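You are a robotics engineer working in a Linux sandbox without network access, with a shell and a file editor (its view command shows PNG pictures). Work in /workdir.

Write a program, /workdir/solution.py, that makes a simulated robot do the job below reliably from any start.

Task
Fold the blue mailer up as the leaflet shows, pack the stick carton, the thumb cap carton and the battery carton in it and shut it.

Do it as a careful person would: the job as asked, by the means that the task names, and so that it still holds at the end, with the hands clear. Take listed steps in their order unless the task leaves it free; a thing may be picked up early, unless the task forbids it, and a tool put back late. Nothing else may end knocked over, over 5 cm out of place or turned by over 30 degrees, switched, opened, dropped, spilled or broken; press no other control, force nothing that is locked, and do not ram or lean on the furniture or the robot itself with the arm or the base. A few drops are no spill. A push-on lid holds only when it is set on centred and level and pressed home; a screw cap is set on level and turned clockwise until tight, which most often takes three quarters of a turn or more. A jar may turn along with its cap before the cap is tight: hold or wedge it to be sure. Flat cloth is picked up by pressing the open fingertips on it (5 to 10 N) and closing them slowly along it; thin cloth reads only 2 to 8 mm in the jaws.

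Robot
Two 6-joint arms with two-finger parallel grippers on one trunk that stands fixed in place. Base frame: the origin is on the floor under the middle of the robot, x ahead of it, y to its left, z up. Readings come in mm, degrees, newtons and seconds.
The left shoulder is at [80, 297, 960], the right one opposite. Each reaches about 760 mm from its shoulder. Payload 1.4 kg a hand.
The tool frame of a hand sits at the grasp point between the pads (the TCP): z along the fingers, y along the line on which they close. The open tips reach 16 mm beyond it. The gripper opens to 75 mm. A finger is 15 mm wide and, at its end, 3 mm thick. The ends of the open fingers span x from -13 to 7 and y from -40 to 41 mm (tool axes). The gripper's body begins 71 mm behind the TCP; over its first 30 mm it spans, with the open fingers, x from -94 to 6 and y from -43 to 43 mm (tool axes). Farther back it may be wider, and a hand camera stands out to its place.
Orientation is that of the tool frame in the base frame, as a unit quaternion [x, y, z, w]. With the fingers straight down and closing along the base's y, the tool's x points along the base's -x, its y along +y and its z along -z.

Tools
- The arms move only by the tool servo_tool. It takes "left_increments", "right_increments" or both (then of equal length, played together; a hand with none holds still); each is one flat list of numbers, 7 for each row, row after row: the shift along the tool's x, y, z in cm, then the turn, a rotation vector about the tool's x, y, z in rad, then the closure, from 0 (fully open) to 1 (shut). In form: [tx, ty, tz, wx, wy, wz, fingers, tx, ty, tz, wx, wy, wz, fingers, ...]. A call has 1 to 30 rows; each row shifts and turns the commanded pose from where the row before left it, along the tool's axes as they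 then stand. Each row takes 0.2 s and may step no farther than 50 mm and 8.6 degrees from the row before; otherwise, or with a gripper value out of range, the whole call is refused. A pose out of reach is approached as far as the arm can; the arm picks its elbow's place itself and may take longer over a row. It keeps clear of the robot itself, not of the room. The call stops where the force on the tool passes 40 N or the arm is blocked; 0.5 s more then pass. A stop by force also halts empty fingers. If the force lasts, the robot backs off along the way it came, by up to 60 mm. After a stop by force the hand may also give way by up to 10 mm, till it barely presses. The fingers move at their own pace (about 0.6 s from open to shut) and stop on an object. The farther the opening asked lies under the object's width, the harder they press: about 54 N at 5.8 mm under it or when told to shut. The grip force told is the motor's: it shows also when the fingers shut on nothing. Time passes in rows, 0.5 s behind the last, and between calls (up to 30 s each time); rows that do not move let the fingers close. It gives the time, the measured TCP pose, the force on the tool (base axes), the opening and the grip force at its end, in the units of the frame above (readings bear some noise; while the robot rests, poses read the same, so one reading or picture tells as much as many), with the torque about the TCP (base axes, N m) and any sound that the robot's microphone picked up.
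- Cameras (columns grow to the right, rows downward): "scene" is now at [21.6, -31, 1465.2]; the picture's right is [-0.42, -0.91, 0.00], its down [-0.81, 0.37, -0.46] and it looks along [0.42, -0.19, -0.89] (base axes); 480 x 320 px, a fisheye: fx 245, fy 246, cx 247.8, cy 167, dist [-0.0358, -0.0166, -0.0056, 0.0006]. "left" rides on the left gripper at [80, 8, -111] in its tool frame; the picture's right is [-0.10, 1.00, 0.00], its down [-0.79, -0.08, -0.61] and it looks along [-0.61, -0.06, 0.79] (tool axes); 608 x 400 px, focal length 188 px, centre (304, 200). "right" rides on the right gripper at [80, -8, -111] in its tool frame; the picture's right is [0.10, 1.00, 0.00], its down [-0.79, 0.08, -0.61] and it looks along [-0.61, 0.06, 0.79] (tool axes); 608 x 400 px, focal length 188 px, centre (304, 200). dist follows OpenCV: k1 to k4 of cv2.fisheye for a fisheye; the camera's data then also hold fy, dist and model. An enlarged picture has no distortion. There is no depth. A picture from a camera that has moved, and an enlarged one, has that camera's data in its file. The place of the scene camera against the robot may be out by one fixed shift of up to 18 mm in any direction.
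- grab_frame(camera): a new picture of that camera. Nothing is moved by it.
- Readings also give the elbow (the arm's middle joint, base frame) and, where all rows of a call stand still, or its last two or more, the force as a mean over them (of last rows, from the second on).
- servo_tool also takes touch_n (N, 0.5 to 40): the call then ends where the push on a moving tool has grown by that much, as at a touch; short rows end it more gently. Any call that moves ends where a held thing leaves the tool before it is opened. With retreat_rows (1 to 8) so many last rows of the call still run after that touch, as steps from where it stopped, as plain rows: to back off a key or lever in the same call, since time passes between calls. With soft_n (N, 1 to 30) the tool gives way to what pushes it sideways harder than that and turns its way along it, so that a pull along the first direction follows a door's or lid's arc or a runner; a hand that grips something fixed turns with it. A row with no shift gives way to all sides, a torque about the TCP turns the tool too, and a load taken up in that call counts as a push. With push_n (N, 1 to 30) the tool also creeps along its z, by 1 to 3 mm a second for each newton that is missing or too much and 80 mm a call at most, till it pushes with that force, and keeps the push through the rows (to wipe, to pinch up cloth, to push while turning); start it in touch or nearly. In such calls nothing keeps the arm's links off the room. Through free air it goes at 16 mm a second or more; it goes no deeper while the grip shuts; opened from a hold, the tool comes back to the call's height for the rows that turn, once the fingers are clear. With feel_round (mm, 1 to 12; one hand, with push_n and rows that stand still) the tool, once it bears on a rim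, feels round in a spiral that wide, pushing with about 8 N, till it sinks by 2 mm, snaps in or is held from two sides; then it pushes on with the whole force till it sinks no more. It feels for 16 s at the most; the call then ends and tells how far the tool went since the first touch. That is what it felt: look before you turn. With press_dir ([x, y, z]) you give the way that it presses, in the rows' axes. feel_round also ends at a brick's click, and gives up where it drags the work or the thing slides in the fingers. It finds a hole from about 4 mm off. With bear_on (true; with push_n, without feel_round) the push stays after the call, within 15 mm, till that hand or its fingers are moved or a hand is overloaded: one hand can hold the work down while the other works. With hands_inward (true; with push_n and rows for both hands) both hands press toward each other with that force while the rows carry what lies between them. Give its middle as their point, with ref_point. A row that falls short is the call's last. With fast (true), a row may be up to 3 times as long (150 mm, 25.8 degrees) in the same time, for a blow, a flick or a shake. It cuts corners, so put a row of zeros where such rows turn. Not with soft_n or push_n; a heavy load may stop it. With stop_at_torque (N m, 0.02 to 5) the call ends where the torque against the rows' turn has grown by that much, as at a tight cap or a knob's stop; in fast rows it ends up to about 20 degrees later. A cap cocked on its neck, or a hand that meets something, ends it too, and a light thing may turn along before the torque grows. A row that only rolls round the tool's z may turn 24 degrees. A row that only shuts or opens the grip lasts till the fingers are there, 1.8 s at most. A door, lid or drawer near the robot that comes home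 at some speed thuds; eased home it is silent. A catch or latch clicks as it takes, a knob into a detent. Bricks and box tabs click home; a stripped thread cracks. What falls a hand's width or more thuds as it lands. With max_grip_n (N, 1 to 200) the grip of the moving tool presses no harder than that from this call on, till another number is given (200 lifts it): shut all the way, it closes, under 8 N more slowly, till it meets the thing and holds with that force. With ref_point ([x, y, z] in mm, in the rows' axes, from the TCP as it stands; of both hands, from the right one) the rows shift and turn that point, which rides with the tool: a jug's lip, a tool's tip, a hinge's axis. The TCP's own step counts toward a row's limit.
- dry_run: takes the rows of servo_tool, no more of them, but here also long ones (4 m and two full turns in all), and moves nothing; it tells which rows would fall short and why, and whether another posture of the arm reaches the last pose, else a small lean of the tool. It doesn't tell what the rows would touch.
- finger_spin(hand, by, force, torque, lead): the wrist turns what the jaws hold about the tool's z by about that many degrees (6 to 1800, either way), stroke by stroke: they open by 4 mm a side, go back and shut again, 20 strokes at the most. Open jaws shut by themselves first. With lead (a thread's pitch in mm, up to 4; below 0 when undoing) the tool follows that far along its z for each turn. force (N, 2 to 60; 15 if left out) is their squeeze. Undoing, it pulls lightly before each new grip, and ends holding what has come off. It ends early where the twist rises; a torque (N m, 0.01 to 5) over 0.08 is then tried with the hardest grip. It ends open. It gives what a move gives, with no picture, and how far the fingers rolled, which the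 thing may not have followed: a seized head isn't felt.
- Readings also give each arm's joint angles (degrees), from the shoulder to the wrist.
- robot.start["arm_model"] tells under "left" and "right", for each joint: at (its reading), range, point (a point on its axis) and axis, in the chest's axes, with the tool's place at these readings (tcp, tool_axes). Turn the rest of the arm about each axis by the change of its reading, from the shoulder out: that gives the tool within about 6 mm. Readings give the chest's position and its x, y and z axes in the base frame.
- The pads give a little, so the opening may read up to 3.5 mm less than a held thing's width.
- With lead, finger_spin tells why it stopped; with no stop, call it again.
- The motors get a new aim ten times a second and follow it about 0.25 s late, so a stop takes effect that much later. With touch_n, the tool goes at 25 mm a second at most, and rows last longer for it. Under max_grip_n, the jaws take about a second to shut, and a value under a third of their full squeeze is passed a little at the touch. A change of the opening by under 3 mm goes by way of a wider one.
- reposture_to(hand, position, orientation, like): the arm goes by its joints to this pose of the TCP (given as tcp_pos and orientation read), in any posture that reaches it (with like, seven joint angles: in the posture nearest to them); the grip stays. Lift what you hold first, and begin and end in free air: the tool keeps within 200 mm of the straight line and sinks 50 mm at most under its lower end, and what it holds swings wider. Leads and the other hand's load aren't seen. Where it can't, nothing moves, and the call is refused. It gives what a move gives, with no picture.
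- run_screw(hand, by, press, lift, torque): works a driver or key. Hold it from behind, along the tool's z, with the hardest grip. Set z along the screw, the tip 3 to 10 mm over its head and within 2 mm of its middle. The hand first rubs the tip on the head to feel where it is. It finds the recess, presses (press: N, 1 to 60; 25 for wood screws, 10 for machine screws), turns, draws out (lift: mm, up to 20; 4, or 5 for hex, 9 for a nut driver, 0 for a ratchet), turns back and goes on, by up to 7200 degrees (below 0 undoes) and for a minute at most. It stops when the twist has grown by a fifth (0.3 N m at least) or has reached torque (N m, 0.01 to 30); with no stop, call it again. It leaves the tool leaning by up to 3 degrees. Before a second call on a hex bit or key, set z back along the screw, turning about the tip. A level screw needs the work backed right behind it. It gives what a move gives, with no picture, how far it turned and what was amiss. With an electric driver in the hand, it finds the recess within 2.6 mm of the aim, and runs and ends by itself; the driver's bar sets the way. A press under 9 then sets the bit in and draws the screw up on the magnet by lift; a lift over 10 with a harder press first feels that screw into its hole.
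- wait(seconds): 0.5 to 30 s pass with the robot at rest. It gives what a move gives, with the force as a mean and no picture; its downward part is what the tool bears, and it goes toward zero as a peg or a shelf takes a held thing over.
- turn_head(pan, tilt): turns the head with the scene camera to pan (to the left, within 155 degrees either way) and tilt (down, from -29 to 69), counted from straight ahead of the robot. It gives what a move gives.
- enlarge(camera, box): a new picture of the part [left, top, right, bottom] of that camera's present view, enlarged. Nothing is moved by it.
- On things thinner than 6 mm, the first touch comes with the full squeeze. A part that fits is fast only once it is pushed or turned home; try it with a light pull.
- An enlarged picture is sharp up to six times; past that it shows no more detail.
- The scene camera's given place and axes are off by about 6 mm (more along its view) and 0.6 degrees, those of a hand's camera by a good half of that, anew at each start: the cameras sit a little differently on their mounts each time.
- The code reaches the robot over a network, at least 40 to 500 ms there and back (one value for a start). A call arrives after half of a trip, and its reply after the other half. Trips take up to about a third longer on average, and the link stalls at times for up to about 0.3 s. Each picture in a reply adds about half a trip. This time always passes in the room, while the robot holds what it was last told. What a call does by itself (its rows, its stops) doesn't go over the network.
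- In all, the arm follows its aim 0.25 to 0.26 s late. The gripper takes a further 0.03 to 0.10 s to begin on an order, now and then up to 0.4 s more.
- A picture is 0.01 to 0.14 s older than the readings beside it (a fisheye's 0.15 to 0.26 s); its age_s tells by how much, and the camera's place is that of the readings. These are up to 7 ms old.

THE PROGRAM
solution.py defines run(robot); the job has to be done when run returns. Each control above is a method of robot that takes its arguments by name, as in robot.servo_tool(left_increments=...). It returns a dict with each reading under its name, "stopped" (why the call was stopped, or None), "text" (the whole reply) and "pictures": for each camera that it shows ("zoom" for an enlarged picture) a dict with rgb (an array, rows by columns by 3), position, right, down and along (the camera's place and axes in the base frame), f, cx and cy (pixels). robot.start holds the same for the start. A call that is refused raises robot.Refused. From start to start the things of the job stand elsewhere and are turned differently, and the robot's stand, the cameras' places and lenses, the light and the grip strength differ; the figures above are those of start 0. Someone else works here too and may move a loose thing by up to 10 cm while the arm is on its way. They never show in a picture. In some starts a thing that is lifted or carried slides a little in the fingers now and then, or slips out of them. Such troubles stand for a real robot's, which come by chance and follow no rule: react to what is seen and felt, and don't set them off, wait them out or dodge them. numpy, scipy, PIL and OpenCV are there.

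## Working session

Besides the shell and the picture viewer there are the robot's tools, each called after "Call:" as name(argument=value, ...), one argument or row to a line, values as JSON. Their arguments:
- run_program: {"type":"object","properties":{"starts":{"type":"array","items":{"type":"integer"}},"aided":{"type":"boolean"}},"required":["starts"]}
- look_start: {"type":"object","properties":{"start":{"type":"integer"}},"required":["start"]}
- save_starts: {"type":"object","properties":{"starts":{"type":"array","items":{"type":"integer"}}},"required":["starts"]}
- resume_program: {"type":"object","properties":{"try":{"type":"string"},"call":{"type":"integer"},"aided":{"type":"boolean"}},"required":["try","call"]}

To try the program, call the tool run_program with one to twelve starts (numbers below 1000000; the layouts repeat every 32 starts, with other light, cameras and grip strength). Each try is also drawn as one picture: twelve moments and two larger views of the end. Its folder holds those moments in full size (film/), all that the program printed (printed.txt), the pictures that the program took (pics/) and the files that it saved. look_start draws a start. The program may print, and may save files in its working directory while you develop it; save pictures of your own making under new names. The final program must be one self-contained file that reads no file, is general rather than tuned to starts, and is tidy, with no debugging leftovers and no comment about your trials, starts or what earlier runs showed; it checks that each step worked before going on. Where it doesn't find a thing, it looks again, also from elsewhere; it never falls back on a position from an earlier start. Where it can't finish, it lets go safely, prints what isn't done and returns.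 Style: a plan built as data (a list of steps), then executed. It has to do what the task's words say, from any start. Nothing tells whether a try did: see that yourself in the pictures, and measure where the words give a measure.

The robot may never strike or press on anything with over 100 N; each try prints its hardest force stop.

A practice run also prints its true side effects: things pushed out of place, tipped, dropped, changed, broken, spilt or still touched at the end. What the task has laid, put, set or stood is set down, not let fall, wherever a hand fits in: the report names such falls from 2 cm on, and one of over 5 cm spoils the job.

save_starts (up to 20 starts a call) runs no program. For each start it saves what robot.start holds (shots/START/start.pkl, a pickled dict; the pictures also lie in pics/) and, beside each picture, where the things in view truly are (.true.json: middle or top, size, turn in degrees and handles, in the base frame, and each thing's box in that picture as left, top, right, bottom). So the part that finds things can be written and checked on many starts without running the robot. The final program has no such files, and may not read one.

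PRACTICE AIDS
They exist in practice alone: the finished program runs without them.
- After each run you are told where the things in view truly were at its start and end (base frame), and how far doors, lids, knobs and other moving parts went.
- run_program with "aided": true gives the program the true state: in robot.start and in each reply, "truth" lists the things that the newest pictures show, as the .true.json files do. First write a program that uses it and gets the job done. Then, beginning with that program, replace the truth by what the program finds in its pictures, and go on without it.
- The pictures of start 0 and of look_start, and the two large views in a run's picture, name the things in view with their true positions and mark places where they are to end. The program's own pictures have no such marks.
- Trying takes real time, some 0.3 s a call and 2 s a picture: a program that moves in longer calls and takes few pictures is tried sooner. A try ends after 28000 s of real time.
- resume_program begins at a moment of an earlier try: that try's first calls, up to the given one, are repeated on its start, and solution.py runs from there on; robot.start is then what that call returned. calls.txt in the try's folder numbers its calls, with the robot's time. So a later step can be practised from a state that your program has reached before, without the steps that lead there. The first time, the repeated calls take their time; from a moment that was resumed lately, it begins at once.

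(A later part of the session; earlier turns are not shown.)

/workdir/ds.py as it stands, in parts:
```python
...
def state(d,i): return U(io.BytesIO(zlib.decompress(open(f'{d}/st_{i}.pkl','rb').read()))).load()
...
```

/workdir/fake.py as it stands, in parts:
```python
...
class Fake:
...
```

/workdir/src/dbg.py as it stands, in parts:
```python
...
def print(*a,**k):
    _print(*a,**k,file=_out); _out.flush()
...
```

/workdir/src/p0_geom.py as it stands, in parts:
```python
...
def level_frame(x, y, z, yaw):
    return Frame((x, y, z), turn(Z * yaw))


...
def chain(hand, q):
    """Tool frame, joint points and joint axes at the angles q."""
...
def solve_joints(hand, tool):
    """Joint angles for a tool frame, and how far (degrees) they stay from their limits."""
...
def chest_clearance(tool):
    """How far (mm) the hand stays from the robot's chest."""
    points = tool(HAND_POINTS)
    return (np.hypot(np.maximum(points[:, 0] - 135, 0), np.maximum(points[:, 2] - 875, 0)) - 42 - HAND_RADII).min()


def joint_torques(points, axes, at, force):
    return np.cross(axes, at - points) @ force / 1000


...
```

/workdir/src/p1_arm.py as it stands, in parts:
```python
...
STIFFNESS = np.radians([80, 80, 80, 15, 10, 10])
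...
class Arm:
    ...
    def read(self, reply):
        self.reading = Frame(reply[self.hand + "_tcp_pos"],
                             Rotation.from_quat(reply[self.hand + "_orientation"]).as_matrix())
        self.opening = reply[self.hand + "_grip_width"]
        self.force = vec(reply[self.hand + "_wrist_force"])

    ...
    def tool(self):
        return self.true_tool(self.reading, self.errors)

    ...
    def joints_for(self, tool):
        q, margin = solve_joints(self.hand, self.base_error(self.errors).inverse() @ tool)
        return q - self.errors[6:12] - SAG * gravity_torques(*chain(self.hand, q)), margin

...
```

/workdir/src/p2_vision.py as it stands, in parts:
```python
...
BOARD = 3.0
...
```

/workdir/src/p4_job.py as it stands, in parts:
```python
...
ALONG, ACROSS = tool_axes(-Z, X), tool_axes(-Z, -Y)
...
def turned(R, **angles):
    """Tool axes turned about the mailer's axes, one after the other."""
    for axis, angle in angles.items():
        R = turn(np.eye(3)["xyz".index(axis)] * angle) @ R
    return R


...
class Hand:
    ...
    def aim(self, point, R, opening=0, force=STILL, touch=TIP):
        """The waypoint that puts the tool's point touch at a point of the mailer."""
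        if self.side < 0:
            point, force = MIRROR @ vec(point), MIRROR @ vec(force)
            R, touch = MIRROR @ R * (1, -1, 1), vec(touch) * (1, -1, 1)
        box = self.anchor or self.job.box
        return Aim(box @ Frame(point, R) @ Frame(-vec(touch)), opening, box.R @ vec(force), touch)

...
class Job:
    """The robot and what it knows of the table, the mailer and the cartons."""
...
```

```bash
cd /workdir && for s in 64 76 25 107 110; do echo "== $s"; awk '/^25 /{f=1} f' runs/106_start$s/log.txt | cut -c1-130 ; done; for s in 101 70 25; do echo "== $s";  awk '/^4 /{f=1} /^6 /{f=0} f' runs/106_start$s/log.txt | grep -v park| cut -c1-150; done
```

```text
== 64
25 fold the left wing c336 1737s  M(406,11,0) 
      337 l take  [ 2. -1. -0.] F [ 4. -3. 10.] w0.0 M(406,11,0) 
      338 l bear_down  [ 4. -4. -6.] F [ 5. -4. 26.] w0.0 M(406,11,0) 
      339 r release  [ 3.  2. -3.] F [-1. -2. -1.] w25.6 M(407,11,1) 
    look 340 e(1,3,1) L=6/2
      342 r tip_lid  [-1. 17.  8.] F [1. 4. 2.] w0.0 M(407,10,1) L=38 TF=56
      343 r tip_lid  [-2.  4. -1.] F [-1.  2. -1.] w0.0 M(407,10,1) L=13
      344 r look_from_side  [1. 4. 3.] F [2. 2. 0.] w74.9 M(408,10,1) 
    look 346 e(0,2,-0) BW=86/91 L=22/13 TF=51/56
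26 tip the lid forward c346 1797s  M(408,10,1) 
      347 l bear_down  [ 1.  1. -3.] F [ 2. -2. 23.] w0.0 M(408,10,1) 
      348 r tuck_in  [ 1.  5. -1.] F [-0.  1.  0.] w67.0 M(408,10,0) TF=62
   >> 349 stopped in row 25 (right hand): the held thing left the tool; the commanded pose is now the measured one
      350 r tuck_in  [ 4. -5. -5.] F [ 0. -3.  3.] w41.0 M(411,10,2) L=41 TF=112
      351 r tuck_in  [ 3.  1. -3.] F [ 0. -2.  4.] w41.0 M(412,10,2) L=64
      352 r tuck_in  [ 2.  4. -1.] F [-0.  3.  2.] w74.9 M(412,10,2) L=69 TF=106
      353 r shut_lid  [ 8.  1. -6.] F [ 2. -2. 18.] w74.5 M(412,10,2) L=92 TF=88
      355 r shut_lid  [ 4.  3. -3.] F [-1.  1. -1.] w74.9 M(412,11,2) LIW=85
      356 l release  [ 4. -4. -5.] F [-1. -2. -2.] w0.0 M(412,12,3) 
      357 l park  [ 1. -4.  7.] F [-0.  1. -0.] w0.0 M(412,12,3) 
      360 r park  [-0.  0.  2.] F [0. 5. 2.] w0.0 M(412,12,3) 
      363 r look_from_side  [-0.  1.  1.] F [2. 1. 1.] w74.5 M(412,12,3) 
    look 365 e(-1,1,1) BW=91/90 L=90/93 TF=91/86
27 shut the lid c365 1914s  M(412,12,3) 
      366 r park  [ 1. -1.  0.] F [-1. -0. -2.] w0.0 M(412,12,3) 
28 take the hands away c366 1922s  M(412,12,3) 
END 366 1922s M(412,12,3) BW=90 FW=89 LBE=90 LFE=90 LIW=85 LLW=97 LOW=90 LWT=95 L=93 RBE=90 RFE=90 RIW=96 RLW=98 ROW=90 RWT=84 TF=
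== 76
25 fold the left wing c321 1692s  M(400,11,-1) 
      322 l take  [ 5. -6. -1.] F [ 1. -2.  9.] w0.0 M(400,11,-1) 
      323 l bear_down  [ 7. -9. -5.] F [ 3. -1. 24.] w0.0 M(400,11,-1) 
      324 r release  [ 1. -0.  1.] F [-1.  0. -1.] w25.4 M(400,11,-1) 
    look 325 e(0,3,-0) L=8/2
      327 r tip_lid  [-2. 13.  9.] F [-1.  3.  3.] w0.0 M(400,11,-1) L=40
      328 r tip_lid  [ 0. -0. -1.] F [-0. -1. -2.] w0.0 M(400,11,-1) BW=91 L=17
      329 r look_from_side  [1. 1. 1.] F [0. 1. 1.] w75.0 M(400,11,-1) 
    look 331 e(1,2,-1) BW=91/91 L=19/17 TF=56/58
26 tip the lid forward c331 1747s  M(400,11,-1) 
      332 l bear_down  [ 3.  1. -4.] F [-1.  2. 14.] w0.0 M(400,11,-1) 
      333 r tuck_in  [0. 1. 1.] F [ 0.  1. -1.] w65.0 M(400,11,-1) 
      334 r tuck_in  [ 5. -8. -6.] F [-1. -1.  2.] w40.4 M(400,11,-1) L=42 TF=114
      335 r tuck_in  [ 5.  0. -6.] F [-1. -1.  2.] w41.2 M(401,11,0) L=69
      336 r tuck_in  [-1.  3. -0.] F [-1.  2.  2.] w75.0 M(401,11,0) TF=104
      337 r shut_lid  [ 6. -3. -7.] F [ 3. -1. 18.] w74.5 M(401,11,0) L=93 TF=86
      339 r shut_lid  [4. 3. 0.] F [ 0. -0. -2.] w74.9 M(401,12,0) 
      340 l release  [ 1. -3.  0.] F [-1. -1. -3.] w0.0 M(401,12,0) 
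      341 l park  [-0. -4.  1.] F [-1. -0. -2.] w0.0 M(401,12,0) 
      342 r look_from_side  [ 1.  2. -0.] F [ 1. -1.  1.] w74.9 M(401,12,0) 
    look 344 e(-0,3,-1) BW=92/89 L=90/93 TF=90/86
27 shut the lid c344 1851s  M(401,12,0) 
      345 r park  [-0.  0.  1.] F [0. 2. 0.] w0.0 M(401,12,0) 
28 take the hands away c345 1858s  M(401,12,0) 
END 345 1858s M(401,12,0) BW=89 FW=91 LBE=90 LFE=90 LIW=89 LLW=96 LOW=90 LWT=90 L=93 RBE=90 RFE=90 RIW=97 RLW=98 ROW=90 RWT=83 TF=
== 25
25 fold the left wing c331 1747s  M(404,24,0) 
      332 l take  [ 3. -2.  1.] F [ 3. -1. 12.] w0.0 M(404,24,0) 
      333 l bear_down  [ 6. -2. -3.] F [ 5. -5. 25.] w0.0 M(404,24,0) 
      334 r release  [ 0. -1. -2.] F [-1. -0. -2.] w25.4 M(405,24,0) 
    look 335 e(0,2,1) L=8/-2
      337 r tip_lid  [-2. 11.  6.] F [-2.  4.  3.] w0.0 M(405,23,0) L=44
      338 r tip_lid  [ 1. -1. -4.] F [-1. -1. -2.] w0.0 M(405,23,0) L=20
      339 r look_from_side  [-1.  1.  0.] F [1. 3. 0.] w74.9 M(405,23,0) 
    look 341 e(-1,1,0) BW=89/91 L=24/20 TF=55/57
26 tip the lid forward c341 1803s  M(405,23,0) 
      342 l bear_down  [ 2.  2. -0.] F [-0. -3. 19.] w0.0 M(405,23,0) 
      343 r tuck_in  [ 1. -1. -2.] F [-0.  1. -1.] w65.0 M(405,23,0) L=24
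      344 r tuck_in  [  5. -10.  -7.] F [-1.  0.  3.] w41.3 M(405,23,0) L=43 TF=112
      345 r tuck_in  [ 4. -2. -9.] F [-0.  1.  2.] w40.8 M(406,23,1) L=67
      346 r tuck_in  [ 1. -3. -4.] F [-1.  3.  1.] w74.9 M(410,24,2) L=74 TF=102
      347 r shut_lid  [ 5. -7. -8.] F [ 2. -2. 18.] w74.4 M(410,24,2) L=92 TF=88
      349 r shut_lid  [ 2.  1. -0.] F [ 0. -1. -2.] w74.9 M(410,24,2) 
      350 l release  [-1. -3.  1.] F [ 0. -1. -2.] w0.0 M(410,24,2) 
      351 l park  [-0. -1.  1.] F [-2. -1. -2.] w0.0 M(410,24,2) 
      352 r look_from_side  [ 2.  1. -2.] F [ 2. -0.  1.] w74.9 M(410,24,2) 
    look 354 e(-1,1,1) BW=91/91 L=91/92 TF=91/88
27 shut the lid c354 1914s  M(410,24,2) 
      355 r park  [ 0. -0. -2.] F [-0. -0. -1.] w0.0 M(410,24,2) 
28 take the hands away c355 1921s  M(410,24,2) 
END 355 1921s M(410,24,2) BW=91 FW=90 LBE=90 LFE=90 LIW=88 LLW=99 LOW=90 LWT=92 L=92 RBE=90 RFE=90 RIW=96 RLW=98 ROW=90 RWT=84 TF=
== 107
25 fold the left wing c324 1643s  M(403,21,0) 
      325 l take  [ 6.  0. -0.] F [ 2. -2.  9.] w0.0 M(403,21,0) 
      326 l bear_down  [ 8. -2. -4.] F [ 3. -2. 24.] w0.0 M(403,21,0) 
      327 r release  [3. 0. 0.] F [-1. -0. -2.] w25.3 M(404,20,1) 
    look 328 e(-1,3,-0) L=6/2
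      330 r tip_lid  [ 1. 12.  8.] F [-0.  2.  1.] w0.0 M(404,20,1) L=41
      331 r tip_lid  [ 3. -0. -1.] F [-0.  1. -1.] w0.0 M(404,20,1) BW=91 L=18
      332 r look_from_side  [ 3. -0.  1.] F [ 1.  1. -1.] w74.8 M(404,20,1) 
    look 334 e(-1,3,-1) BW=87/91 L=26/18 TF=52/58
26 tip the lid forward c334 1692s  M(404,20,1) 
      335 l bear_down  [ 3.  1. -3.] F [-0.  0. 18.] w0.0 M(404,20,1) 
      336 r tuck_in  [2. 1. 2.] F [ 0. -0. -1.] w66.0 M(404,20,1) 
      337 r tuck_in  [  6. -10.  -5.] F [-1.  0.  4.] w41.4 M(404,20,1) L=45 TF=111
      338 r tuck_in  [ 5. -5. -8.] F [ 0. -2.  3.] w41.4 M(405,20,1) L=71
      339 r tuck_in  [ 5. -1. -2.] F [-1.  2.  2.] w74.8 M(405,20,1) TF=104
      340 r shut_lid  [ 9. -2. -7.] F [ 1. -1. 17.] w74.4 M(405,20,1) L=92 TF=88
      342 r shut_lid  [5. 2. 1.] F [0. 2. 1.] w74.8 M(405,20,1) 
      343 l release  [3. 2. 0.] F [-0. -0. -2.] w0.0 M(405,20,1) 
      344 l park  [ 2.  2. -1.] F [-1.  0. -1.] w0.0 M(405,20,1) 
      345 r look_from_side  [3. 1. 0.] F [-0.  0.  1.] w74.8 M(405,20,1) 
    look 347 e(-2,1,-1) BW=91/90 L=92/92 TF=91/87
27 shut the lid c347 1793s  M(405,20,1) 
      348 r park  [3. 1. 1.] F [ 0.  0. -1.] w0.0 M(405,20,1) 
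28 take the hands away c348 1799s  M(405,20,1) 
END 348 1800s M(405,20,1) BW=90 FW=90 LBE=90 LFE=90 LIW=89 LLW=96 LOW=90 LWT=90 L=92 RBE=90 RFE=90 RIW=96 RLW=97 ROW=90 RWT=83 TF=
== 110
25 fold the left wing c364 1814s  M(402,15,2) 
      365 l park  [-3. -0. -0.] F [-0.  1. -0.] w0.0 M(402,15,2) 
      368 l take  [ 6. -3. -1.] F [ 2. -1.  9.] w0.0 M(402,15,2) 
      369 l bear_down  [ 7. -7. -5.] F [ 2. -2. 24.] w0.0 M(402,15,2) 
      370 r release  [ 2. -3. -2.] F [-1. -1. -0.] w25.3 M(403,15,2) 
      371 r park  [ 0. -2.  3.] F [-0. -0. -2.] w0.0 M(403,14,2) TF=55
    look 374 e(-1,2,-0) L=12/1
      376 r tip_lid  [-3. 11.  8.] F [-0.  4.  3.] w0.0 M(403,14,2) L=41
      377 r tip_lid  [ 0. -1. -1.] F [-1.  2. -1.] w0.0 M(403,14,2) L=17
      378 r look_from_side  [-1.  0.  1.] F [ 1.  2. -1.] w75.0 M(403,14,2) 
    look 380 e(-0,2,-1) BW=89/91 L=22/17 TF=52/55
26 tip the lid forward c380 1905s  M(403,14,2) 
      381 l bear_down  [ 3.  1. -3.] F [-0. -1. 17.] w0.0 M(403,14,2) 
      382 r tuck_in  [ 1. -0.  1.] F [-0. -0. -1.] w65.9 M(403,14,2) TF=60
      383 r tuck_in  [  3. -10.  -5.] F [-0.  0.  2.] w40.9 M(404,14,2) L=43 TF=115
      384 r tuck_in  [ 3. -5. -7.] F [-0. -2.  3.] w41.0 M(404,14,2) L=66
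      385 r tuck_in  [-0.  3.  2.] F [-1.  5.  2.] w75.0 M(404,14,2) TF=108
      386 r shut_lid  [ 5. -6. -6.] F [ 3. -2. 18.] w74.6 M(404,14,2) L=92 TF=88
      388 r shut_lid  [ 0. -0.  1.] F [-1.  3. -1.] w75.0 M(405,15,2) 
      389 l release  [ 0. -1.  1.] F [-0.  0. -2.] w0.0 M(404,14,2) 
      390 l park  [-1.  0.  1.] F [-1. -0. -2.] w0.0 M(404,14,2) 
      391 r look_from_side  [ 0.  0. -0.] F [-0.  0.  1.] w75.0 M(404,14,2) 
    look 393 e(-2,1,-1) BW=93/91 L=89/92 TF=91/88
27 shut the lid c393 2013s  M(404,14,2) 
      394 r park  [-1. -3.  1.] F [-1. -0. -2.] w0.0 M(404,14,2) 
28 take the hands away c394 2020s  M(404,14,2) 
END 394 2020s M(404,14,2) BW=91 FW=89 LBE=90 LFE=90 LIW=91 LLW=94 LOW=90 LWT=89 L=92 RBE=90 RFE=90 RIW=96 RLW=97 ROW=90 RWT=84 TF=
== 101
4 calibrate the hands at the c252 807s  M(374,55,1) 
      253 l lift_front  [ 3. -1. -2.] F [-1. -2. 20.] w74.9 M(374,55,1) 
      254 l lift_front  [ 5.  3. -4.] F [-1. -3. 15.] w57.6 M(373,55,1) 
      255 l lift_front  [-0.  4.  1.] F [-1.  2.  0.] w75.0 M(374,55,1) FW=4
  ! failed 256 the pad has slipped over the front wall's edge ['lift_front:1438'] M(374,55,1) 
    look 257 e(1,-1,0) 
      258 l lift_front  [ 3. -1. -3.] F [-2. -2. 19.] w74.8 M(374,55,1) 
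      259 l lift_front  [ 4.  2. -1.] F [-1. -4. 16.] w67.3 M(373,55,1) FW=44
      260 l lift_front  [1. 2. 0.] F [-2.  2.  0.] w75.0 M(374,55,1) FW=17
    look 262 e(-1,-1,0) 
5 lift the front wall's edge c262 864s  M(374,55,1) 
      263 r take  [ 3. -4. -1.] F [ 2. -1.  8.] w59.4 M(374,56,1) 
      264 r bear_down  [ 4. -6. -4.] F [ 3. -3. 24.] w59.4 M(374,56,1) 
      266 l raise_front  [2. 5. 1.] F [0. 1. 0.] w2.6 M(377,57,0) FW=90
      267 l bear_down  [0. 3. 2.] F [0. 2. 6.] w2.6 M(377,57,0) 
      268 r release  [ 1. -0. -0.] F [ 1. -0. -2.] w59.5 M(378,57,0) 
    look 269 e(-1,2,1) 
== 70
4 calibrate the hands at the c141 422s  M(390,59,1) 
      142 l lift_front  [ 1. -3. -1.] F [-1.  2. 21.] w73.8 M(390,59,1) 
      143 l lift_front  [ 3.  1. -4.] F [-1. -3. 14.] w57.7 M(389,58,1) 
      144 l lift_front  [-2.  2. -0.] F [-3.  3. -0.] w74.9 M(389,59,1) 
  ! failed 145 the pad has slipped over the front wall's edge ['lift_front:1438'] M(389,59,1) 
    look 146 e(-0,-0,-0) 
      147 l lift_front  [ 0. -3. -1.] F [-1.  2. 21.] w74.2 M(389,59,1) 
      148 l lift_front  [ 3. -1. -0.] F [-0. -3. 16.] w64.0 M(387,59,1) FW=39
      149 l lift_front  [-2.  3. -1.] F [-1.  1. -1.] w74.5 M(387,59,1) FW=13
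    look 151 e(0,0,-0) 
5 lift the front wall's edge c151 477s  M(387,59,1) 
      152 r take  [ 2. -3. -1.] F [ 1. -2.  9.] w59.8 M(387,59,1) 
      153 r bear_down  [ 5. -4. -6.] F [ 3. -4. 23.] w59.8 M(387,59,1) 
      155 l raise_front  [-0.  5.  2.] F [0. 0. 1.] w2.4 M(390,60,0) FW=90
      156 l bear_down  [-2.  2.  2.] F [ 1. -2.  6.] w2.4 M(390,60,0) 
      157 r release  [ 2.  0. -3.] F [-0. -1. -1.] w59.8 M(390,60,0) 
    look 158 e(-1,2,-1) 
== 25
4 calibrate the hands at the c109 347s  M(375,68,0) 
      110 l lift_front  [ 3. -3.  0.] F [-0. -2. 21.] w74.6 M(375,68,0) 
   >> 111 stopped in row 3 (left hand): the force on the tool passed its limit at 40 N (the readings are from after the stop); the
  ! failed 111 stopped in row 3 (left hand): the force on the tool passed its limit at 40 N (the readings ['lift_front:1432', '_go3:2082'] M(376,68,0)
      115 l back_off  [-1.  0. -1.] F [-0. -0. -2.] w74.6 M(376,68,0) 
    look 119 e(-0,-1,-0) 
      120 l lift_front  [ 1. -2. -0.] F [-0. -3. 19.] w74.9 M(376,68,0) 
      121 l lift_front  [0. 2. 0.] F [ 0. -4. 15.] w67.7 M(375,67,0) FW=39
      122 l lift_front  [-0.  3.  4.] F [-2.  4.  0.] w74.9 M(376,68,0) FW=14
    look 124 e(-0,-1,-0) 
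5 lift the front wall's edge c124 402s  M(376,68,0) 
      125 r take  [ 3. -2. -1.] F [ 2. -1. 10.] w60.2 M(376,68,0) 
      126 r bear_down  [ 7. -6. -7.] F [ 2. -3. 23.] w60.2 M(376,68,0) 
      128 l raise_front  [1. 5. 4.] F [0. 1. 1.] w2.4 M(379,69,-1) FW=90
      129 l bear_down  [1. 3. 5.] F [0. 2. 5.] w2.4 M(379,69,-1) 
      130 r release  [ 3.  1. -2.] F [-1. -0. -1.] w60.5 M(379,69,-1) 
    look 131 e(-1,2,-0) 
```

```bash
cd /workdir && cat lay.txt | cut -c1-150 | head -34; cat fake.py; sed -n 60,153p src/p0_geom.py
```

```text
 0 tab x274..870 y-248..566 M(409,176,-29) s(423,-62)r434 t(695,-47)r684 b(540,-68)r533
 1 tab x232..718 y-164..604 M(354,169,1) s(537,-88)r522 t(358,-127)r345 b(449,-27)r475
 2 tab x322..930 y-278..454 M(444,132,18) s(403,-184)r362 t(689,-179)r641 b(508,-178)r464
 3 tab x230..742 y-238..560 M(429,134,5) s(584,-113)r556 t(436,-159)r402 b(299,-177)r269
 4 tab x336..934 y-192..618 M(454,231,14) s(505,-78)r497 t(641,-45)r634 b(654,36)r682
 5 tab x276..852 y-232..582 M(400,146,8) s(622,-54)r613 t(446,-167)r408 b(380,-129)r363
 6 tab x246..746 y-230..592 M(380,134,-1) s(285,-150)r270 t(395,-153)r366 b(471,-156)r435
 7 tab x282..846 y-198..602 M(468,223,-5) s(353,-16)r408 t(478,-85)r470 b(350,-105)r349
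 8 tab x232..804 y-180..636 M(392,200,15) s(519,-66)r515 t(406,-134)r384 b(323,-88)r338
 9 tab x324..926 y-192..622 M(460,208,12) s(478,-94)r466 t(622,16)r645 b(579,-106)r554
10 tab x280..810 y-112..648 M(397,264,26) s(379,35)r463 t(607,49)r649 b(585,-53)r580
11 tab x282..948 y-336..564 M(407,59,7) s(381,-243)r326 t(583,-174)r538 b(354,-139)r335
12 tab x282..794 y-230..574 M(430,195,-23) s(386,-99)r383 t(559,-161)r518 b(500,-63)r500
13 tab x274..884 y-180..642 M(452,245,-25) s(478,10)r520 t(450,-126)r427 b(645,-27)r646
14 tab x278..894 y-240..546 M(451,189,-33) s(427,-62)r437 t(353,-97)r356 b(432,-161)r397
15 tab x280..876 y-236..450 M(458,152,-15) s(353,-136)r336 t(496,-109)r476 b(601,-137)r565
16 tab x344..948 y-294..506 M(449,59,28) s(658,-178)r610 t(534,-217)r481 b(453,-211)r403
17 tab x330..924 y-132..648 M(455,277,7) s(624,29)r653 t(682,-84)r658 b(593,-79)r577
18 tab x372..948 y-118..648 M(490,212,14) s(467,-56)r475 t(732,42)r754 b(740,-56)r722
19 tab x238..948 y-352..586 M(413,85,175) s(335,-257)r278 t(460,-231)r406 b(562,-211)r510
20 tab x246..752 y-166..564 M(371,124,13) s(353,-146)r331 t(280,-86)r307 b(537,-58)r535
21 tab x184..778 y-198..608 M(283,149,2) s(270,-143)r262 t(556,-120)r528 b(453,-123)r431
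22 tab x204..928 y-268..648 M(283,29,13) s(381,-243)r326 t(538,-124)r509 b(522,-219)r469
23 tab x342..948 y-284..506 M(428,58,-4) s(598,-206)r546 t(719,-97)r690 b(499,-183)r454
24 tab x320..922 y-286..356 M(421,73,4) s(550,-221)r496 t(675,-197)r624 b(584,-152)r544
25 tab x306..924 y-230..596 M(384,150,4) s(513,-55)r515 t(320,-68)r348 b(527,-133)r496
26 tab x246..822 y-226..592 M(402,146,30) s(298,-127)r294 t(564,-124)r534 b(399,-92)r398
27 tab x284..756 y-124..648 M(427,248,-19) s(460,25)r515 t(567,18)r598 b(610,-68)r597
28 tab x216..948 y-332..606 M(379,-10,-27) s(379,-297)r319 t(402,-218)r352 b(288,-263)r231
29 tab x196..796 y-264..564 M(348,96,12) s(420,-203)r373 t(547,-184)r501 b(276,-207)r235
30 tab x294..892 y-140..648 M(437,244,-9) s(326,-33)r377 t(558,-14)r574 b(427,-78)r429
31 tab x180..758 y-182..644 M(361,218,-28) s(321,-131)r311 t(407,-24)r443 b(492,-64)r492
"""offline kinematic run: python3 fake.py layouts... [-a arms check] [-s from:to]"""
import sys,pickle,numpy as np,os,glob,re,subprocess,copy,time
from scipy.spatial.transform import Rotation
src=''.join(open(f).read() for f in sorted(glob.glob('/workdir/src/p[0-9]*'))); G={'__name__':'sol'}; exec(compile(src,'sol','exec'),G); globals().update({k:v for k,v in G.items() if not k.startswith('__')})
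LAY={}
for l in open('/workdir/lay.txt'):
    v=[int(x) for x in re.findall(r'-?\d+',l)]; LAY[v[0]]=dict(front=v[1],right=v[3],M=v[5:8])
class Fake:
    Refused=KeyError
    def __init__(s,n): s.start=pickle.load(open(f'/workdir/shots/{n}/start.pkl','rb'))
    def reply(s):
        r=dict(s.start); r['text']=''; r['stopped']=None
        for h,a in s.job.body.arms.items():
            t=chain(h,a.joints)[0]; r[h+'_tcp_pos']=t.p; r[h+'_orientation']=Rotation.from_matrix(t.R).as_quat(); r[h+'_grip_width']=a.aim.opening+2*(a.aim.opening==59); r[h+'_wrist_force']=[0,0,0]
        return r
    def __getattr__(s,k): return lambda **kw: s.reply()
LOW={}
orows=Arm.rows_to
def rows_to(a,aim):
    r=orows(a,aim); LOW['rows']=LOW.get('rows',0)+len(r)
    for k,v in((a.hand[0]+'l',100-np.linalg.norm(a.command.p-chain(a.hand,a.joints)[0].p)),(a.hand[0]+'m',solve_joints(a.hand,a.command)[1]),(a.hand[0]+'c',chest_clearance(a.command))):
        if v<LOW.get(k,99): LOW[k]=v; LOW[k+'@']=f"{J.box.inverse()(aim.tool.p).round()} q{solve_joints(a.hand,a.command)[0].round()}"
    return r
Arm.rows_to=rows_to
def balls(a):
    t,P,A=chain(a.hand,a.joints); w=a.aim.opening/2
    L=[((0,s*w,z),r) for s in(1,-1) for z,r in((12,5),(-10,10))]+[((x,s*(w+12),z),r) for s in(1,-1) for x,z,r in((-5,-35,14),(-35,-35,14),(-8,-58,16),(-45,-58,16),(-80,-60,14))]
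    L+=[((x,y,-88),20) for x in(-12,-45,-76) for y in(-25,25)]+[((-44,0,z),34) for z in(-120,-150,-180)]+[((88,0,-124),24),((45,0,-135),10)]
    C=[t(p) for p,r in L]+[P[4],P[3],(P[3]+P[4])/2]+[P[2]+(P[3]-P[2])*k for k in(0,.2,.4,.6,.8)]; R=[r for p,r in L]+[45,45,40]+[45]*5
    C+=[P[4]+A[4]*HANDS[a.hand]*k for k in(35,70)]; R+=[34,34]
    return np.array(C),np.array(R)
def cloud(w):
    P=[]
    out=[(7,16),(-6,16),(-27,-7),(-50,-33),(-70,-47),(-97,-55),(-97,-71),(7,-71),(7,16)]
    for (a,b) in zip(out,out[1:]):
        for k in np.linspace(0,1,9):
            x,z=np.array(a)+(np.array(b)-np.array(a))*k; th=np.interp(-z,(-16,10,45,65),(3,9,20,28))
            if x<-60: P+=[(x,y,z) for y in(-43,-20,0,20,43)]
            else: P+=[(x,s*(w/2+t),z) for s in(1,-1) for t in(0,th)]
    P+=[(x,y,z) for x in(-94,-60,-30,6) for y in(-43,-20,0,20,43) for z in(-71,-86,-101)]
    P+=[(88+a,b,-124+c) for a in(-17,17) for b in(-22,22) for c in(-17,17)]
    P+=[(-44+34*cos(a),34*sin(a),z) for a in range(0,360,45) for z in(-120,-150,-180)]
    return np.array(P,float)
def card_gap(tool,w,names,h):
    Fr=panel_frames(J.box,J.angles); C=tool(cloud(w)); best=(99,'')
    t,P,A=chain(h,solve_joints(h,tool)[0]); ax=A[4]*HANDS[h]; u=unit(np.cross(ax,A[3])); v=np.cross(ax,u)
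    C=np.vstack([C]+[P[4]+ax*k+34*(u*cos(a)+v*sin(a)) for k in(30,65,100) for a in range(0,360,45)])
    for n in names:
        L=Fr[n].inverse()(C); O=PANELS[n].outline
        d=np.array([max(0,-cv2.pointPolygonTest(O,(float(p[0]),float(p[1])),True)) if abs(p[2])<40 else 99 for p in L])
        D=np.hypot(d,np.maximum(np.abs(L[:,2]-1.5)-1.5,0))
        if D.min()<best[0]: best=(D.min(),f"{n} pt{tool.inverse()(C[D.argmin()]).round()} tip{J.box.inverse()(tool(TIP)).round()}")
    return best
omove=Body.move
def move(b,ways,step=30,grip=None):
    if '-a' in sys.argv:
        paths={h:b.arms[h].path(w,step) for h,w in ways.items()}
        for i in range(max(map(len,paths.values()))):
            S=[]
            for h,a in b.arms.items():
                c=copy.copy(a)
                if h in paths: c.aim=paths[h][min(i,len(paths[h])-1)]; c.joints=solve_joints(h,c.aim.tool)[0]
                S.append(balls(c))
            D=np.linalg.norm(S[0][0][:,None]-S[1][0],axis=2)-S[0][1][:,None]-S[1][1]
            if D.min()<LOW.get('arms',99): LOW['arms']=D.min(); LOW['arms@']=str([int(v) for v in np.unravel_index(D.argmin(),D.shape)])+sys._getframe(2).f_code.co_name
    if '-w' in sys.argv and J.angles['back']>50 and lo<=J.stepno<=22 and J.stepno!=18:
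        for h,w in ways.items():
            for aim in b.arms[h].path(w,step):
                d,t=card_gap(aim.tool,aim.opening,('lid','tuck','left wing','right wing')+(('front','left inner','right inner','right wall') if 20<=J.stepno<=22 else ()),h)
                if d<LOW.get('card',99): LOW['card']=d; LOW['card@']=h+' '+t+' '+sys._getframe(2).f_code.co_name
    return omove(b,ways,step,grip)
Body.move=move
Hand.pinches=lambda *a:True
Job.look=lambda *a,**k:0; Job.look_at_blank=lambda j:None; Job.look_for=lambda j,c:None
class FV:
    def blueness(s): return np.zeros((5,5))
    card=blueness
    def project(s,p): return (1,1)
Body.picture=Body.close_up=lambda *a:FV(); Carton.fit=lambda c,v,n:c.frame
G['note_packed']=lambda j:(j.right.park(),j.packed.append(min((c for c in j.cartons if c not in j.packed),key=lambda c:distance(c.frame.p))))
G['sight_blank']=lambda *a:None; G['check_held']=lambda *a:None; G['survey']=lambda j:j.together(Hand.parking)
def wrapf(name):
    o=G[name]
    def f(job,c,*a):
        p=c.frame.p.copy(); r=o(job,c,*a)
        if r and name=='draw_near': t=job.right.arm.aim.tool(TIP); d=unit((t-shoulder('right'))*(1,1,0)); c.frame=Frame(vec((t-38*d)[:2],740),c.frame.R)
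        if r: J.log.append(f"{name[0]}:{c.colour[0]}{tuple(c.frame.p[:2].astype(int).tolist())}")
        return r
    G[name]=f
wrapf('carry_aside'); wrapf('draw_near')
def fit(c,v,n): return c.frame if np.linalg.norm(n-c.frame.p)<1 else level_frame(*n,-90)
Carton.fit=fit
args=[a for a in sys.argv[1:] if a.isdigit()]; sel=[a for a in sys.argv if ':' in a]; lo,hi=map(int,sel[0].split(':')) if sel else(0,99)
for n in map(int,args) if args else range(32):
    F=Fake(n); J=F.job=Job(F); L=LAY[n]; T={t['name']:t for f in glob.glob(f'/workdir/shots/{n}/pics/*.true.json') for t in __import__('json').load(open(f))['things']}
    J.box=level_frame(*L['M'][:2],740,L['M'][2]-90); t=J.table; t.front,t.right=L['front'],L['right']
    t.top=np.uint8((t.points[...,0]>t.front)&(t.points[...,0]<t.front+470)&(t.points[...,1]>t.right))
    for c in J.cartons: c.frame=level_frame(*T[c.name]['centre'][:2],740,T[c.name]['yaw'])
    J.log=[]
    for i,s in enumerate(make_plan(J)):
        if i>hi: break
        LOW.clear(); J.stepno=i
        try: s.action()
        except Failed as e: print(n,'FAILED',s.name,e)
        if i in(2,19): J.log.append('|')
        bad=[f"{k}={LOW[k]:.0f} {LOW[k+'@']}" for k,lim in(('ll',-38),('rl',-38),('lm',4),('rm',4),('lc',2),('rc',2),('arms',20),('card',4)) if LOW.get(k,99)<lim]
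        if i>=lo and (bad or '-v' in sys.argv): print(n,i,s.name,LOW.get('rows'),*bad)
    print(n,*J.log)
    """Tool axes with the fingers along z and the camera's side toward x."""
    z = unit(z)
    y = unit(np.cross(z, x))
    return np.column_stack([np.cross(y, z), y, z])


class Frame:
    """A rigid placement: origin p and axes R."""

    def __init__(self, p=(0, 0, 0), R=np.eye(3)):
        self.p, self.R = np.array(p, float), np.array(R, float)

    def __call__(self, points):
        return np.asarray(points, float) @ self.R.T + self.p

    def __matmul__(self, other):
        return Frame(self(other.p), self.R @ other.R)

    def inverse(self):
        return Frame(-self.R.T @ self.p, self.R.T)

    def toward(self, other, share):
        return Frame(self.p + share * (other.p - self.p), self.R @ turn(share * turn_of(self.R.T @ other.R)))


def level_frame(x, y, z, yaw):
    return Frame((x, y, z), turn(Z * yaw))


# -------------------------------------------------------------- kinematics

WRIST_TO_TCP = vec(44, 0, 166.3)
TIP = vec(0, 0, 16)
OPENING = 75.0


def shoulder(hand):
    return vec(60, 300 * HANDS[hand], 960)


def chain(hand, q):
    """Tool frame, joint points and joint axes at the angles q."""
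    s = HANDS[hand]
    links = (((0, 0, 0), -s * Z, 0), ((20, 0, 0), Y, 0), ((0, 0, 264), Y, 0),
             ((-60, 0, 245), Y, 0), ((0, 0, 74), -s * X, 90), ((0, 0, 0), -s * Z, 0))
    p, R, points, axes = shoulder(hand), np.eye(3), [], []
    for angle, (link, axis, zero) in zip(q, links):
        p = p + R @ link
        points.append(p)
        axes.append(R @ axis)
        R = R @ turn(axis * (angle - zero))
    return Frame(p + R @ WRIST_TO_TCP, R), np.array(points), np.array(axes)


def solve_joints(hand, tool):
    """Joint angles for a tool frame, and how far (degrees) they stay from their limits."""
    s = HANDS[hand]
    wrist = tool(-WRIST_TO_TCP) - shoulder(hand)
    yaw = heading(wrist)
    M = turn(-Z * yaw) @ tool.R
    pitch = wrap(np.degrees(np.arctan2(M[0, 2], M[2, 2])) - 120) + 120
    side = -np.degrees(np.arcsin(np.clip(M[1, 2], -1, 1)))
    roll = np.degrees(np.arctan2(M[1, 0], M[1, 1]))
    r, z = np.hypot(*wrist[:2]) - 20 - 74 * sin(pitch), wrist[2] - 74 * cos(pitch)
    upper, fore, span = 264.0, 252.24, np.hypot(r, z)
    bend = np.arccos(np.clip((span ** 2 - upper ** 2 - fore ** 2) / (2 * upper * fore), -1, 1))
    lift = np.degrees(np.arctan2(r, z) - np.arctan2(fore * np.sin(bend), upper + fore * np.cos(bend)))
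    elbow = np.degrees(bend) + 13.76
    q = vec(-s * yaw, lift, elbow, pitch - lift - elbow, 90 - s * side, -s * roll)
    margin = min(88 - abs(q[3]), 88 - abs(side), 118 - abs(roll), 175 - elbow, (upper + fore - span) / 2)
    return q, margin


HAND_POINTS = np.array([(0, 0, 10), (88, 0, -124), (-70, 0, -85), (-44, 0, -130), (-20, 45, -65), (-20, -45, -65),
                        -WRIST_TO_TCP])
HAND_RADII = vec(0, 3, 24, 15, 0, 0, 15)


def chest_clearance(tool):
    """How far (mm) the hand stays from the robot's chest."""
    points = tool(HAND_POINTS)
    return (np.hypot(np.maximum(points[:, 0] - 135, 0), np.maximum(points[:, 2] - 875, 0)) - 42 - HAND_RADII).min()


def joint_torques(points, axes, at, force):
    return np.cross(axes, at - points) @ force / 1000


def gravity_torques(tool, points, axes):
    masses = ((1.5, points[1:3].mean(0), 2), (1.0, points[2:4].mean(0), 3), (0.45, points[3], 3),
              (0.4, points[4], 4), (0.7, tool((-40, 0, -95)), 6))
    return sum(joint_torques(points, axes, at, -9.81 * kg * Z) * (np.arange(6) < n) for kg, at, n in masses)
```

```bash
cd /workdir && cat > x7.py <<'E'
import sys; sys.argv=['x','99:99']
exec(open('fake.py').read().split("args=[a for")[0])
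F=Fake(0); J=F.job=Job(F); J.table.front,J.table.right=200,-300; h=J.left
def m(aim):
    a=h.arm; q=a.joints_for(aim.tool)[0]; tool,P,A=chain('left',q); g=chain('left',q+joint_torques(P,A,tool(aim.touch),aim.force)/STIFFNESS)[0]
    return round(solve_joints('left',g)[1]),round(chest_clearance(g))
def sp(angle,force,y,up=0,width=69,x=30): return h.aim((x,-52,BOARD+up),turned(ALONG,y=y,x=-angle),60,(0,force/10,-force),(4,-width/2,16))
for y in (4,10,-4):
  for yc in (50,90):
    for xc in (345,360,372,390,405,420,440):
        J.box=level_frame(xc,yc,740,-90)
        print(y,yc,xc,[m(sp(a,f,y,u)) for a,f,u in((-4,18,0),(-4,0,50),(30,18,0),(36,18,0),(30,0,0),(36,0,0),(25,0,30),(10,0,90))])
E
python3 x7.py; python3 - <<'E'
from ds import *
for d in sorted(glob.glob('runs/106_start*')):
    j=state(d,5)[0]; print(d,j.table.front,j.table.right,j.home,j.box.p)
E
```

```text
4 50 345 [(48, 15), (53, 33), (34, 99), (28, 114), (27, 91), (19, 95), (28, 81), (33, 70)]
4 50 360 [(51, 29), (56, 48), (32, 114), (25, 129), (24, 106), (16, 110), (26, 96), (32, 83)]
4 50 372 [(53, 40), (55, 60), (30, 126), (23, 141), (22, 118), (13, 123), (24, 108), (31, 94)]
4 50 390 [(56, 57), (54, 78), (27, 143), (19, 158), (19, 136), (9, 141), (21, 126), (29, 111)]
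4 50 405 [(59, 71), (53, 94), (24, 158), (15, 173), (16, 151), (6, 156), (19, 142), (28, 125)]
4 50 420 [(61, 85), (52, 109), (20, 173), (11, 187), (12, 166), (2, 171), (16, 157), (26, 139)]
4 50 440 [(59, 104), (50, 129), (15, 192), (4, 207), (7, 186), (-5, 191), (12, 177), (24, 158)]
4 90 345 [(40, 15), (45, 33), (37, 100), (30, 115), (29, 91), (21, 95), (30, 81), (35, 70)]
4 90 360 [(43, 29), (48, 48), (34, 115), (28, 130), (26, 106), (18, 110), (28, 96), (34, 83)]
4 90 372 [(45, 40), (50, 60), (33, 127), (26, 142), (24, 118), (16, 123), (26, 108), (33, 94)]
4 90 390 [(48, 57), (53, 79), (29, 144), (22, 159), (21, 136), (12, 141), (23, 126), (31, 110)]
4 90 405 [(51, 71), (55, 94), (27, 159), (19, 174), (18, 151), (9, 156), (21, 141), (30, 125)]
4 90 420 [(54, 85), (54, 109), (24, 173), (15, 188), (15, 166), (6, 171), (18, 157), (28, 139)]
4 90 440 [(58, 103), (53, 129), (19, 193), (10, 208), (11, 186), (0, 191), (15, 177), (26, 158)]
10 50 345 [(42, 12), (48, 33), (38, 99), (32, 114), (32, 92), (23, 96), (33, 82), (38, 71)]
10 50 360 [(45, 26), (50, 48), (36, 113), (29, 129), (29, 107), (20, 111), (31, 97), (37, 84)]
10 50 372 [(47, 38), (52, 60), (34, 125), (27, 140), (27, 119), (18, 123), (29, 109), (36, 95)]
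10 50 390 [(50, 54), (56, 79), (31, 143), (23, 158), (23, 137), (14, 141), (26, 127), (34, 111)]
10 50 405 [(53, 68), (58, 94), (28, 158), (19, 173), (20, 152), (11, 156), (23, 142), (33, 126)]
10 50 420 [(56, 82), (57, 109), (24, 172), (16, 187), (17, 167), (7, 171), (21, 157), (31, 140)]
10 50 440 [(60, 101), (55, 129), (20, 192), (10, 207), (13, 187), (1, 191), (17, 177), (28, 159)]
10 90 345 [(35, 12), (40, 33), (40, 100), (33, 115), (33, 92), (25, 96), (34, 82), (39, 71)]
10 90 360 [(38, 26), (43, 48), (38, 115), (31, 130), (30, 107), (22, 111), (32, 97), (38, 84)]
10 90 372 [(40, 37), (45, 61), (36, 126), (28, 142), (28, 119), (20, 123), (30, 109), (37, 95)]
10 90 390 [(43, 54), (49, 79), (32, 144), (25, 159), (25, 137), (16, 141), (27, 127), (35, 111)]
10 90 405 [(46, 68), (52, 94), (30, 159), (22, 174), (22, 152), (13, 156), (25, 142), (33, 125)]
10 90 420 [(49, 82), (55, 109), (27, 173), (19, 188), (19, 167), (9, 171), (22, 157), (32, 140)]
10 90 440 [(54, 100), (57, 129), (23, 192), (14, 208), (15, 187), (4, 191), (19, 177), (30, 159)]
-4 50 345 [(56, 19), (48, 33), (29, 99), (23, 113), (20, 89), (12, 95), (22, 80), (27, 68)]
-4 50 360 [(59, 33), (47, 48), (27, 113), (20, 128), (18, 104), (9, 110), (19, 95), (25, 81)]
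-4 50 372 [(59, 44), (47, 60), (24, 125), (17, 139), (16, 116), (7, 122), (18, 107), (24, 92)]
-4 50 390 [(57, 61), (46, 78), (21, 143), (13, 157), (12, 134), (3, 140), (15, 125), (23, 109)]
-4 50 405 [(56, 75), (45, 94), (18, 157), (9, 171), (9, 149), (-1, 155), (12, 140), (21, 123)]
-4 50 420 [(54, 89), (44, 109), (14, 172), (4, 186), (5, 164), (-6, 170), (9, 155), (19, 137)]
-4 50 440 [(52, 108), (42, 129), (9, 191), (-6, 206), (0, 184), (-16, 190), (5, 175), (17, 157)]
-4 90 345 [(48, 18), (52, 33), (33, 100), (26, 114), (24, 89), (16, 95), (25, 80), (29, 67)]
-4 90 360 [(50, 32), (51, 48), (30, 114), (24, 129), (21, 104), (13, 110), (23, 95), (28, 81)]
-4 90 372 [(52, 44), (50, 60), (28, 126), (22, 140), (19, 116), (11, 122), (21, 107), (27, 92)]
-4 90 390 [(55, 61), (50, 79), (25, 143), (18, 158), (16, 134), (7, 140), (18, 125), (26, 109)]
-4 90 405 [(58, 75), (49, 94), (22, 158), (15, 172), (13, 149), (4, 155), (16, 140), (24, 123)]
-4 90 420 [(59, 89), (48, 109), (19, 172), (11, 187), (10, 164), (0, 170), (13, 155), (23, 137)]
-4 90 440 [(57, 107), (46, 129), (15, 192), (5, 206), (6, 184), (-5, 191), (9, 175), (20, 156)]
runs/106_start101 296.0 -236.0 [ 6.8 -8.2 -1.7] [384.   48.8 740. ]
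runs/106_start103 280.0 -176.0 [-5.  -0.7 -1.4] [376.6  56.1 740. ]
runs/106_start104 216.0 -184.0 [-26.7   3.4  -0.8] [369.1  58.7 740. ]
runs/106_start107 296.0 -324.0 [ 8.4  4.7 -1.5] [393.6  55.2 740. ]
runs/106_start110 276.0 -224.0 [-12.2   7.3  -1. ] [366.4  63.  740. ]
runs/106_start111 264.0 -240.0 [-26.   -4.4  -0.4] [420.9  51.1 740. ]
runs/106_start25 300.0 -228.0 [ 9.9  6.6 -0.8] [387.5  66.9 740. ]
runs/106_start64 300.0 -240.0 [ 10.3 -19.3  -1.6] [387.7  39.1 740. ]
runs/106_start68 340.0 -192.0 [  2.8 -10.4  -2.4] [409.7  45.9 740. ]
runs/106_start70 228.0 -224.0 [-16.2   8.6  -0.1] [378.9  64.1 740. ]
runs/106_start76 292.0 -236.0 [ 5.7 -7.7 -1.9] [385.1  50.5 740. ]
runs/106_start83 236.0 -332.0 [-6.4 -3.9 -0.2] [385.4  46.4 740. ]
```

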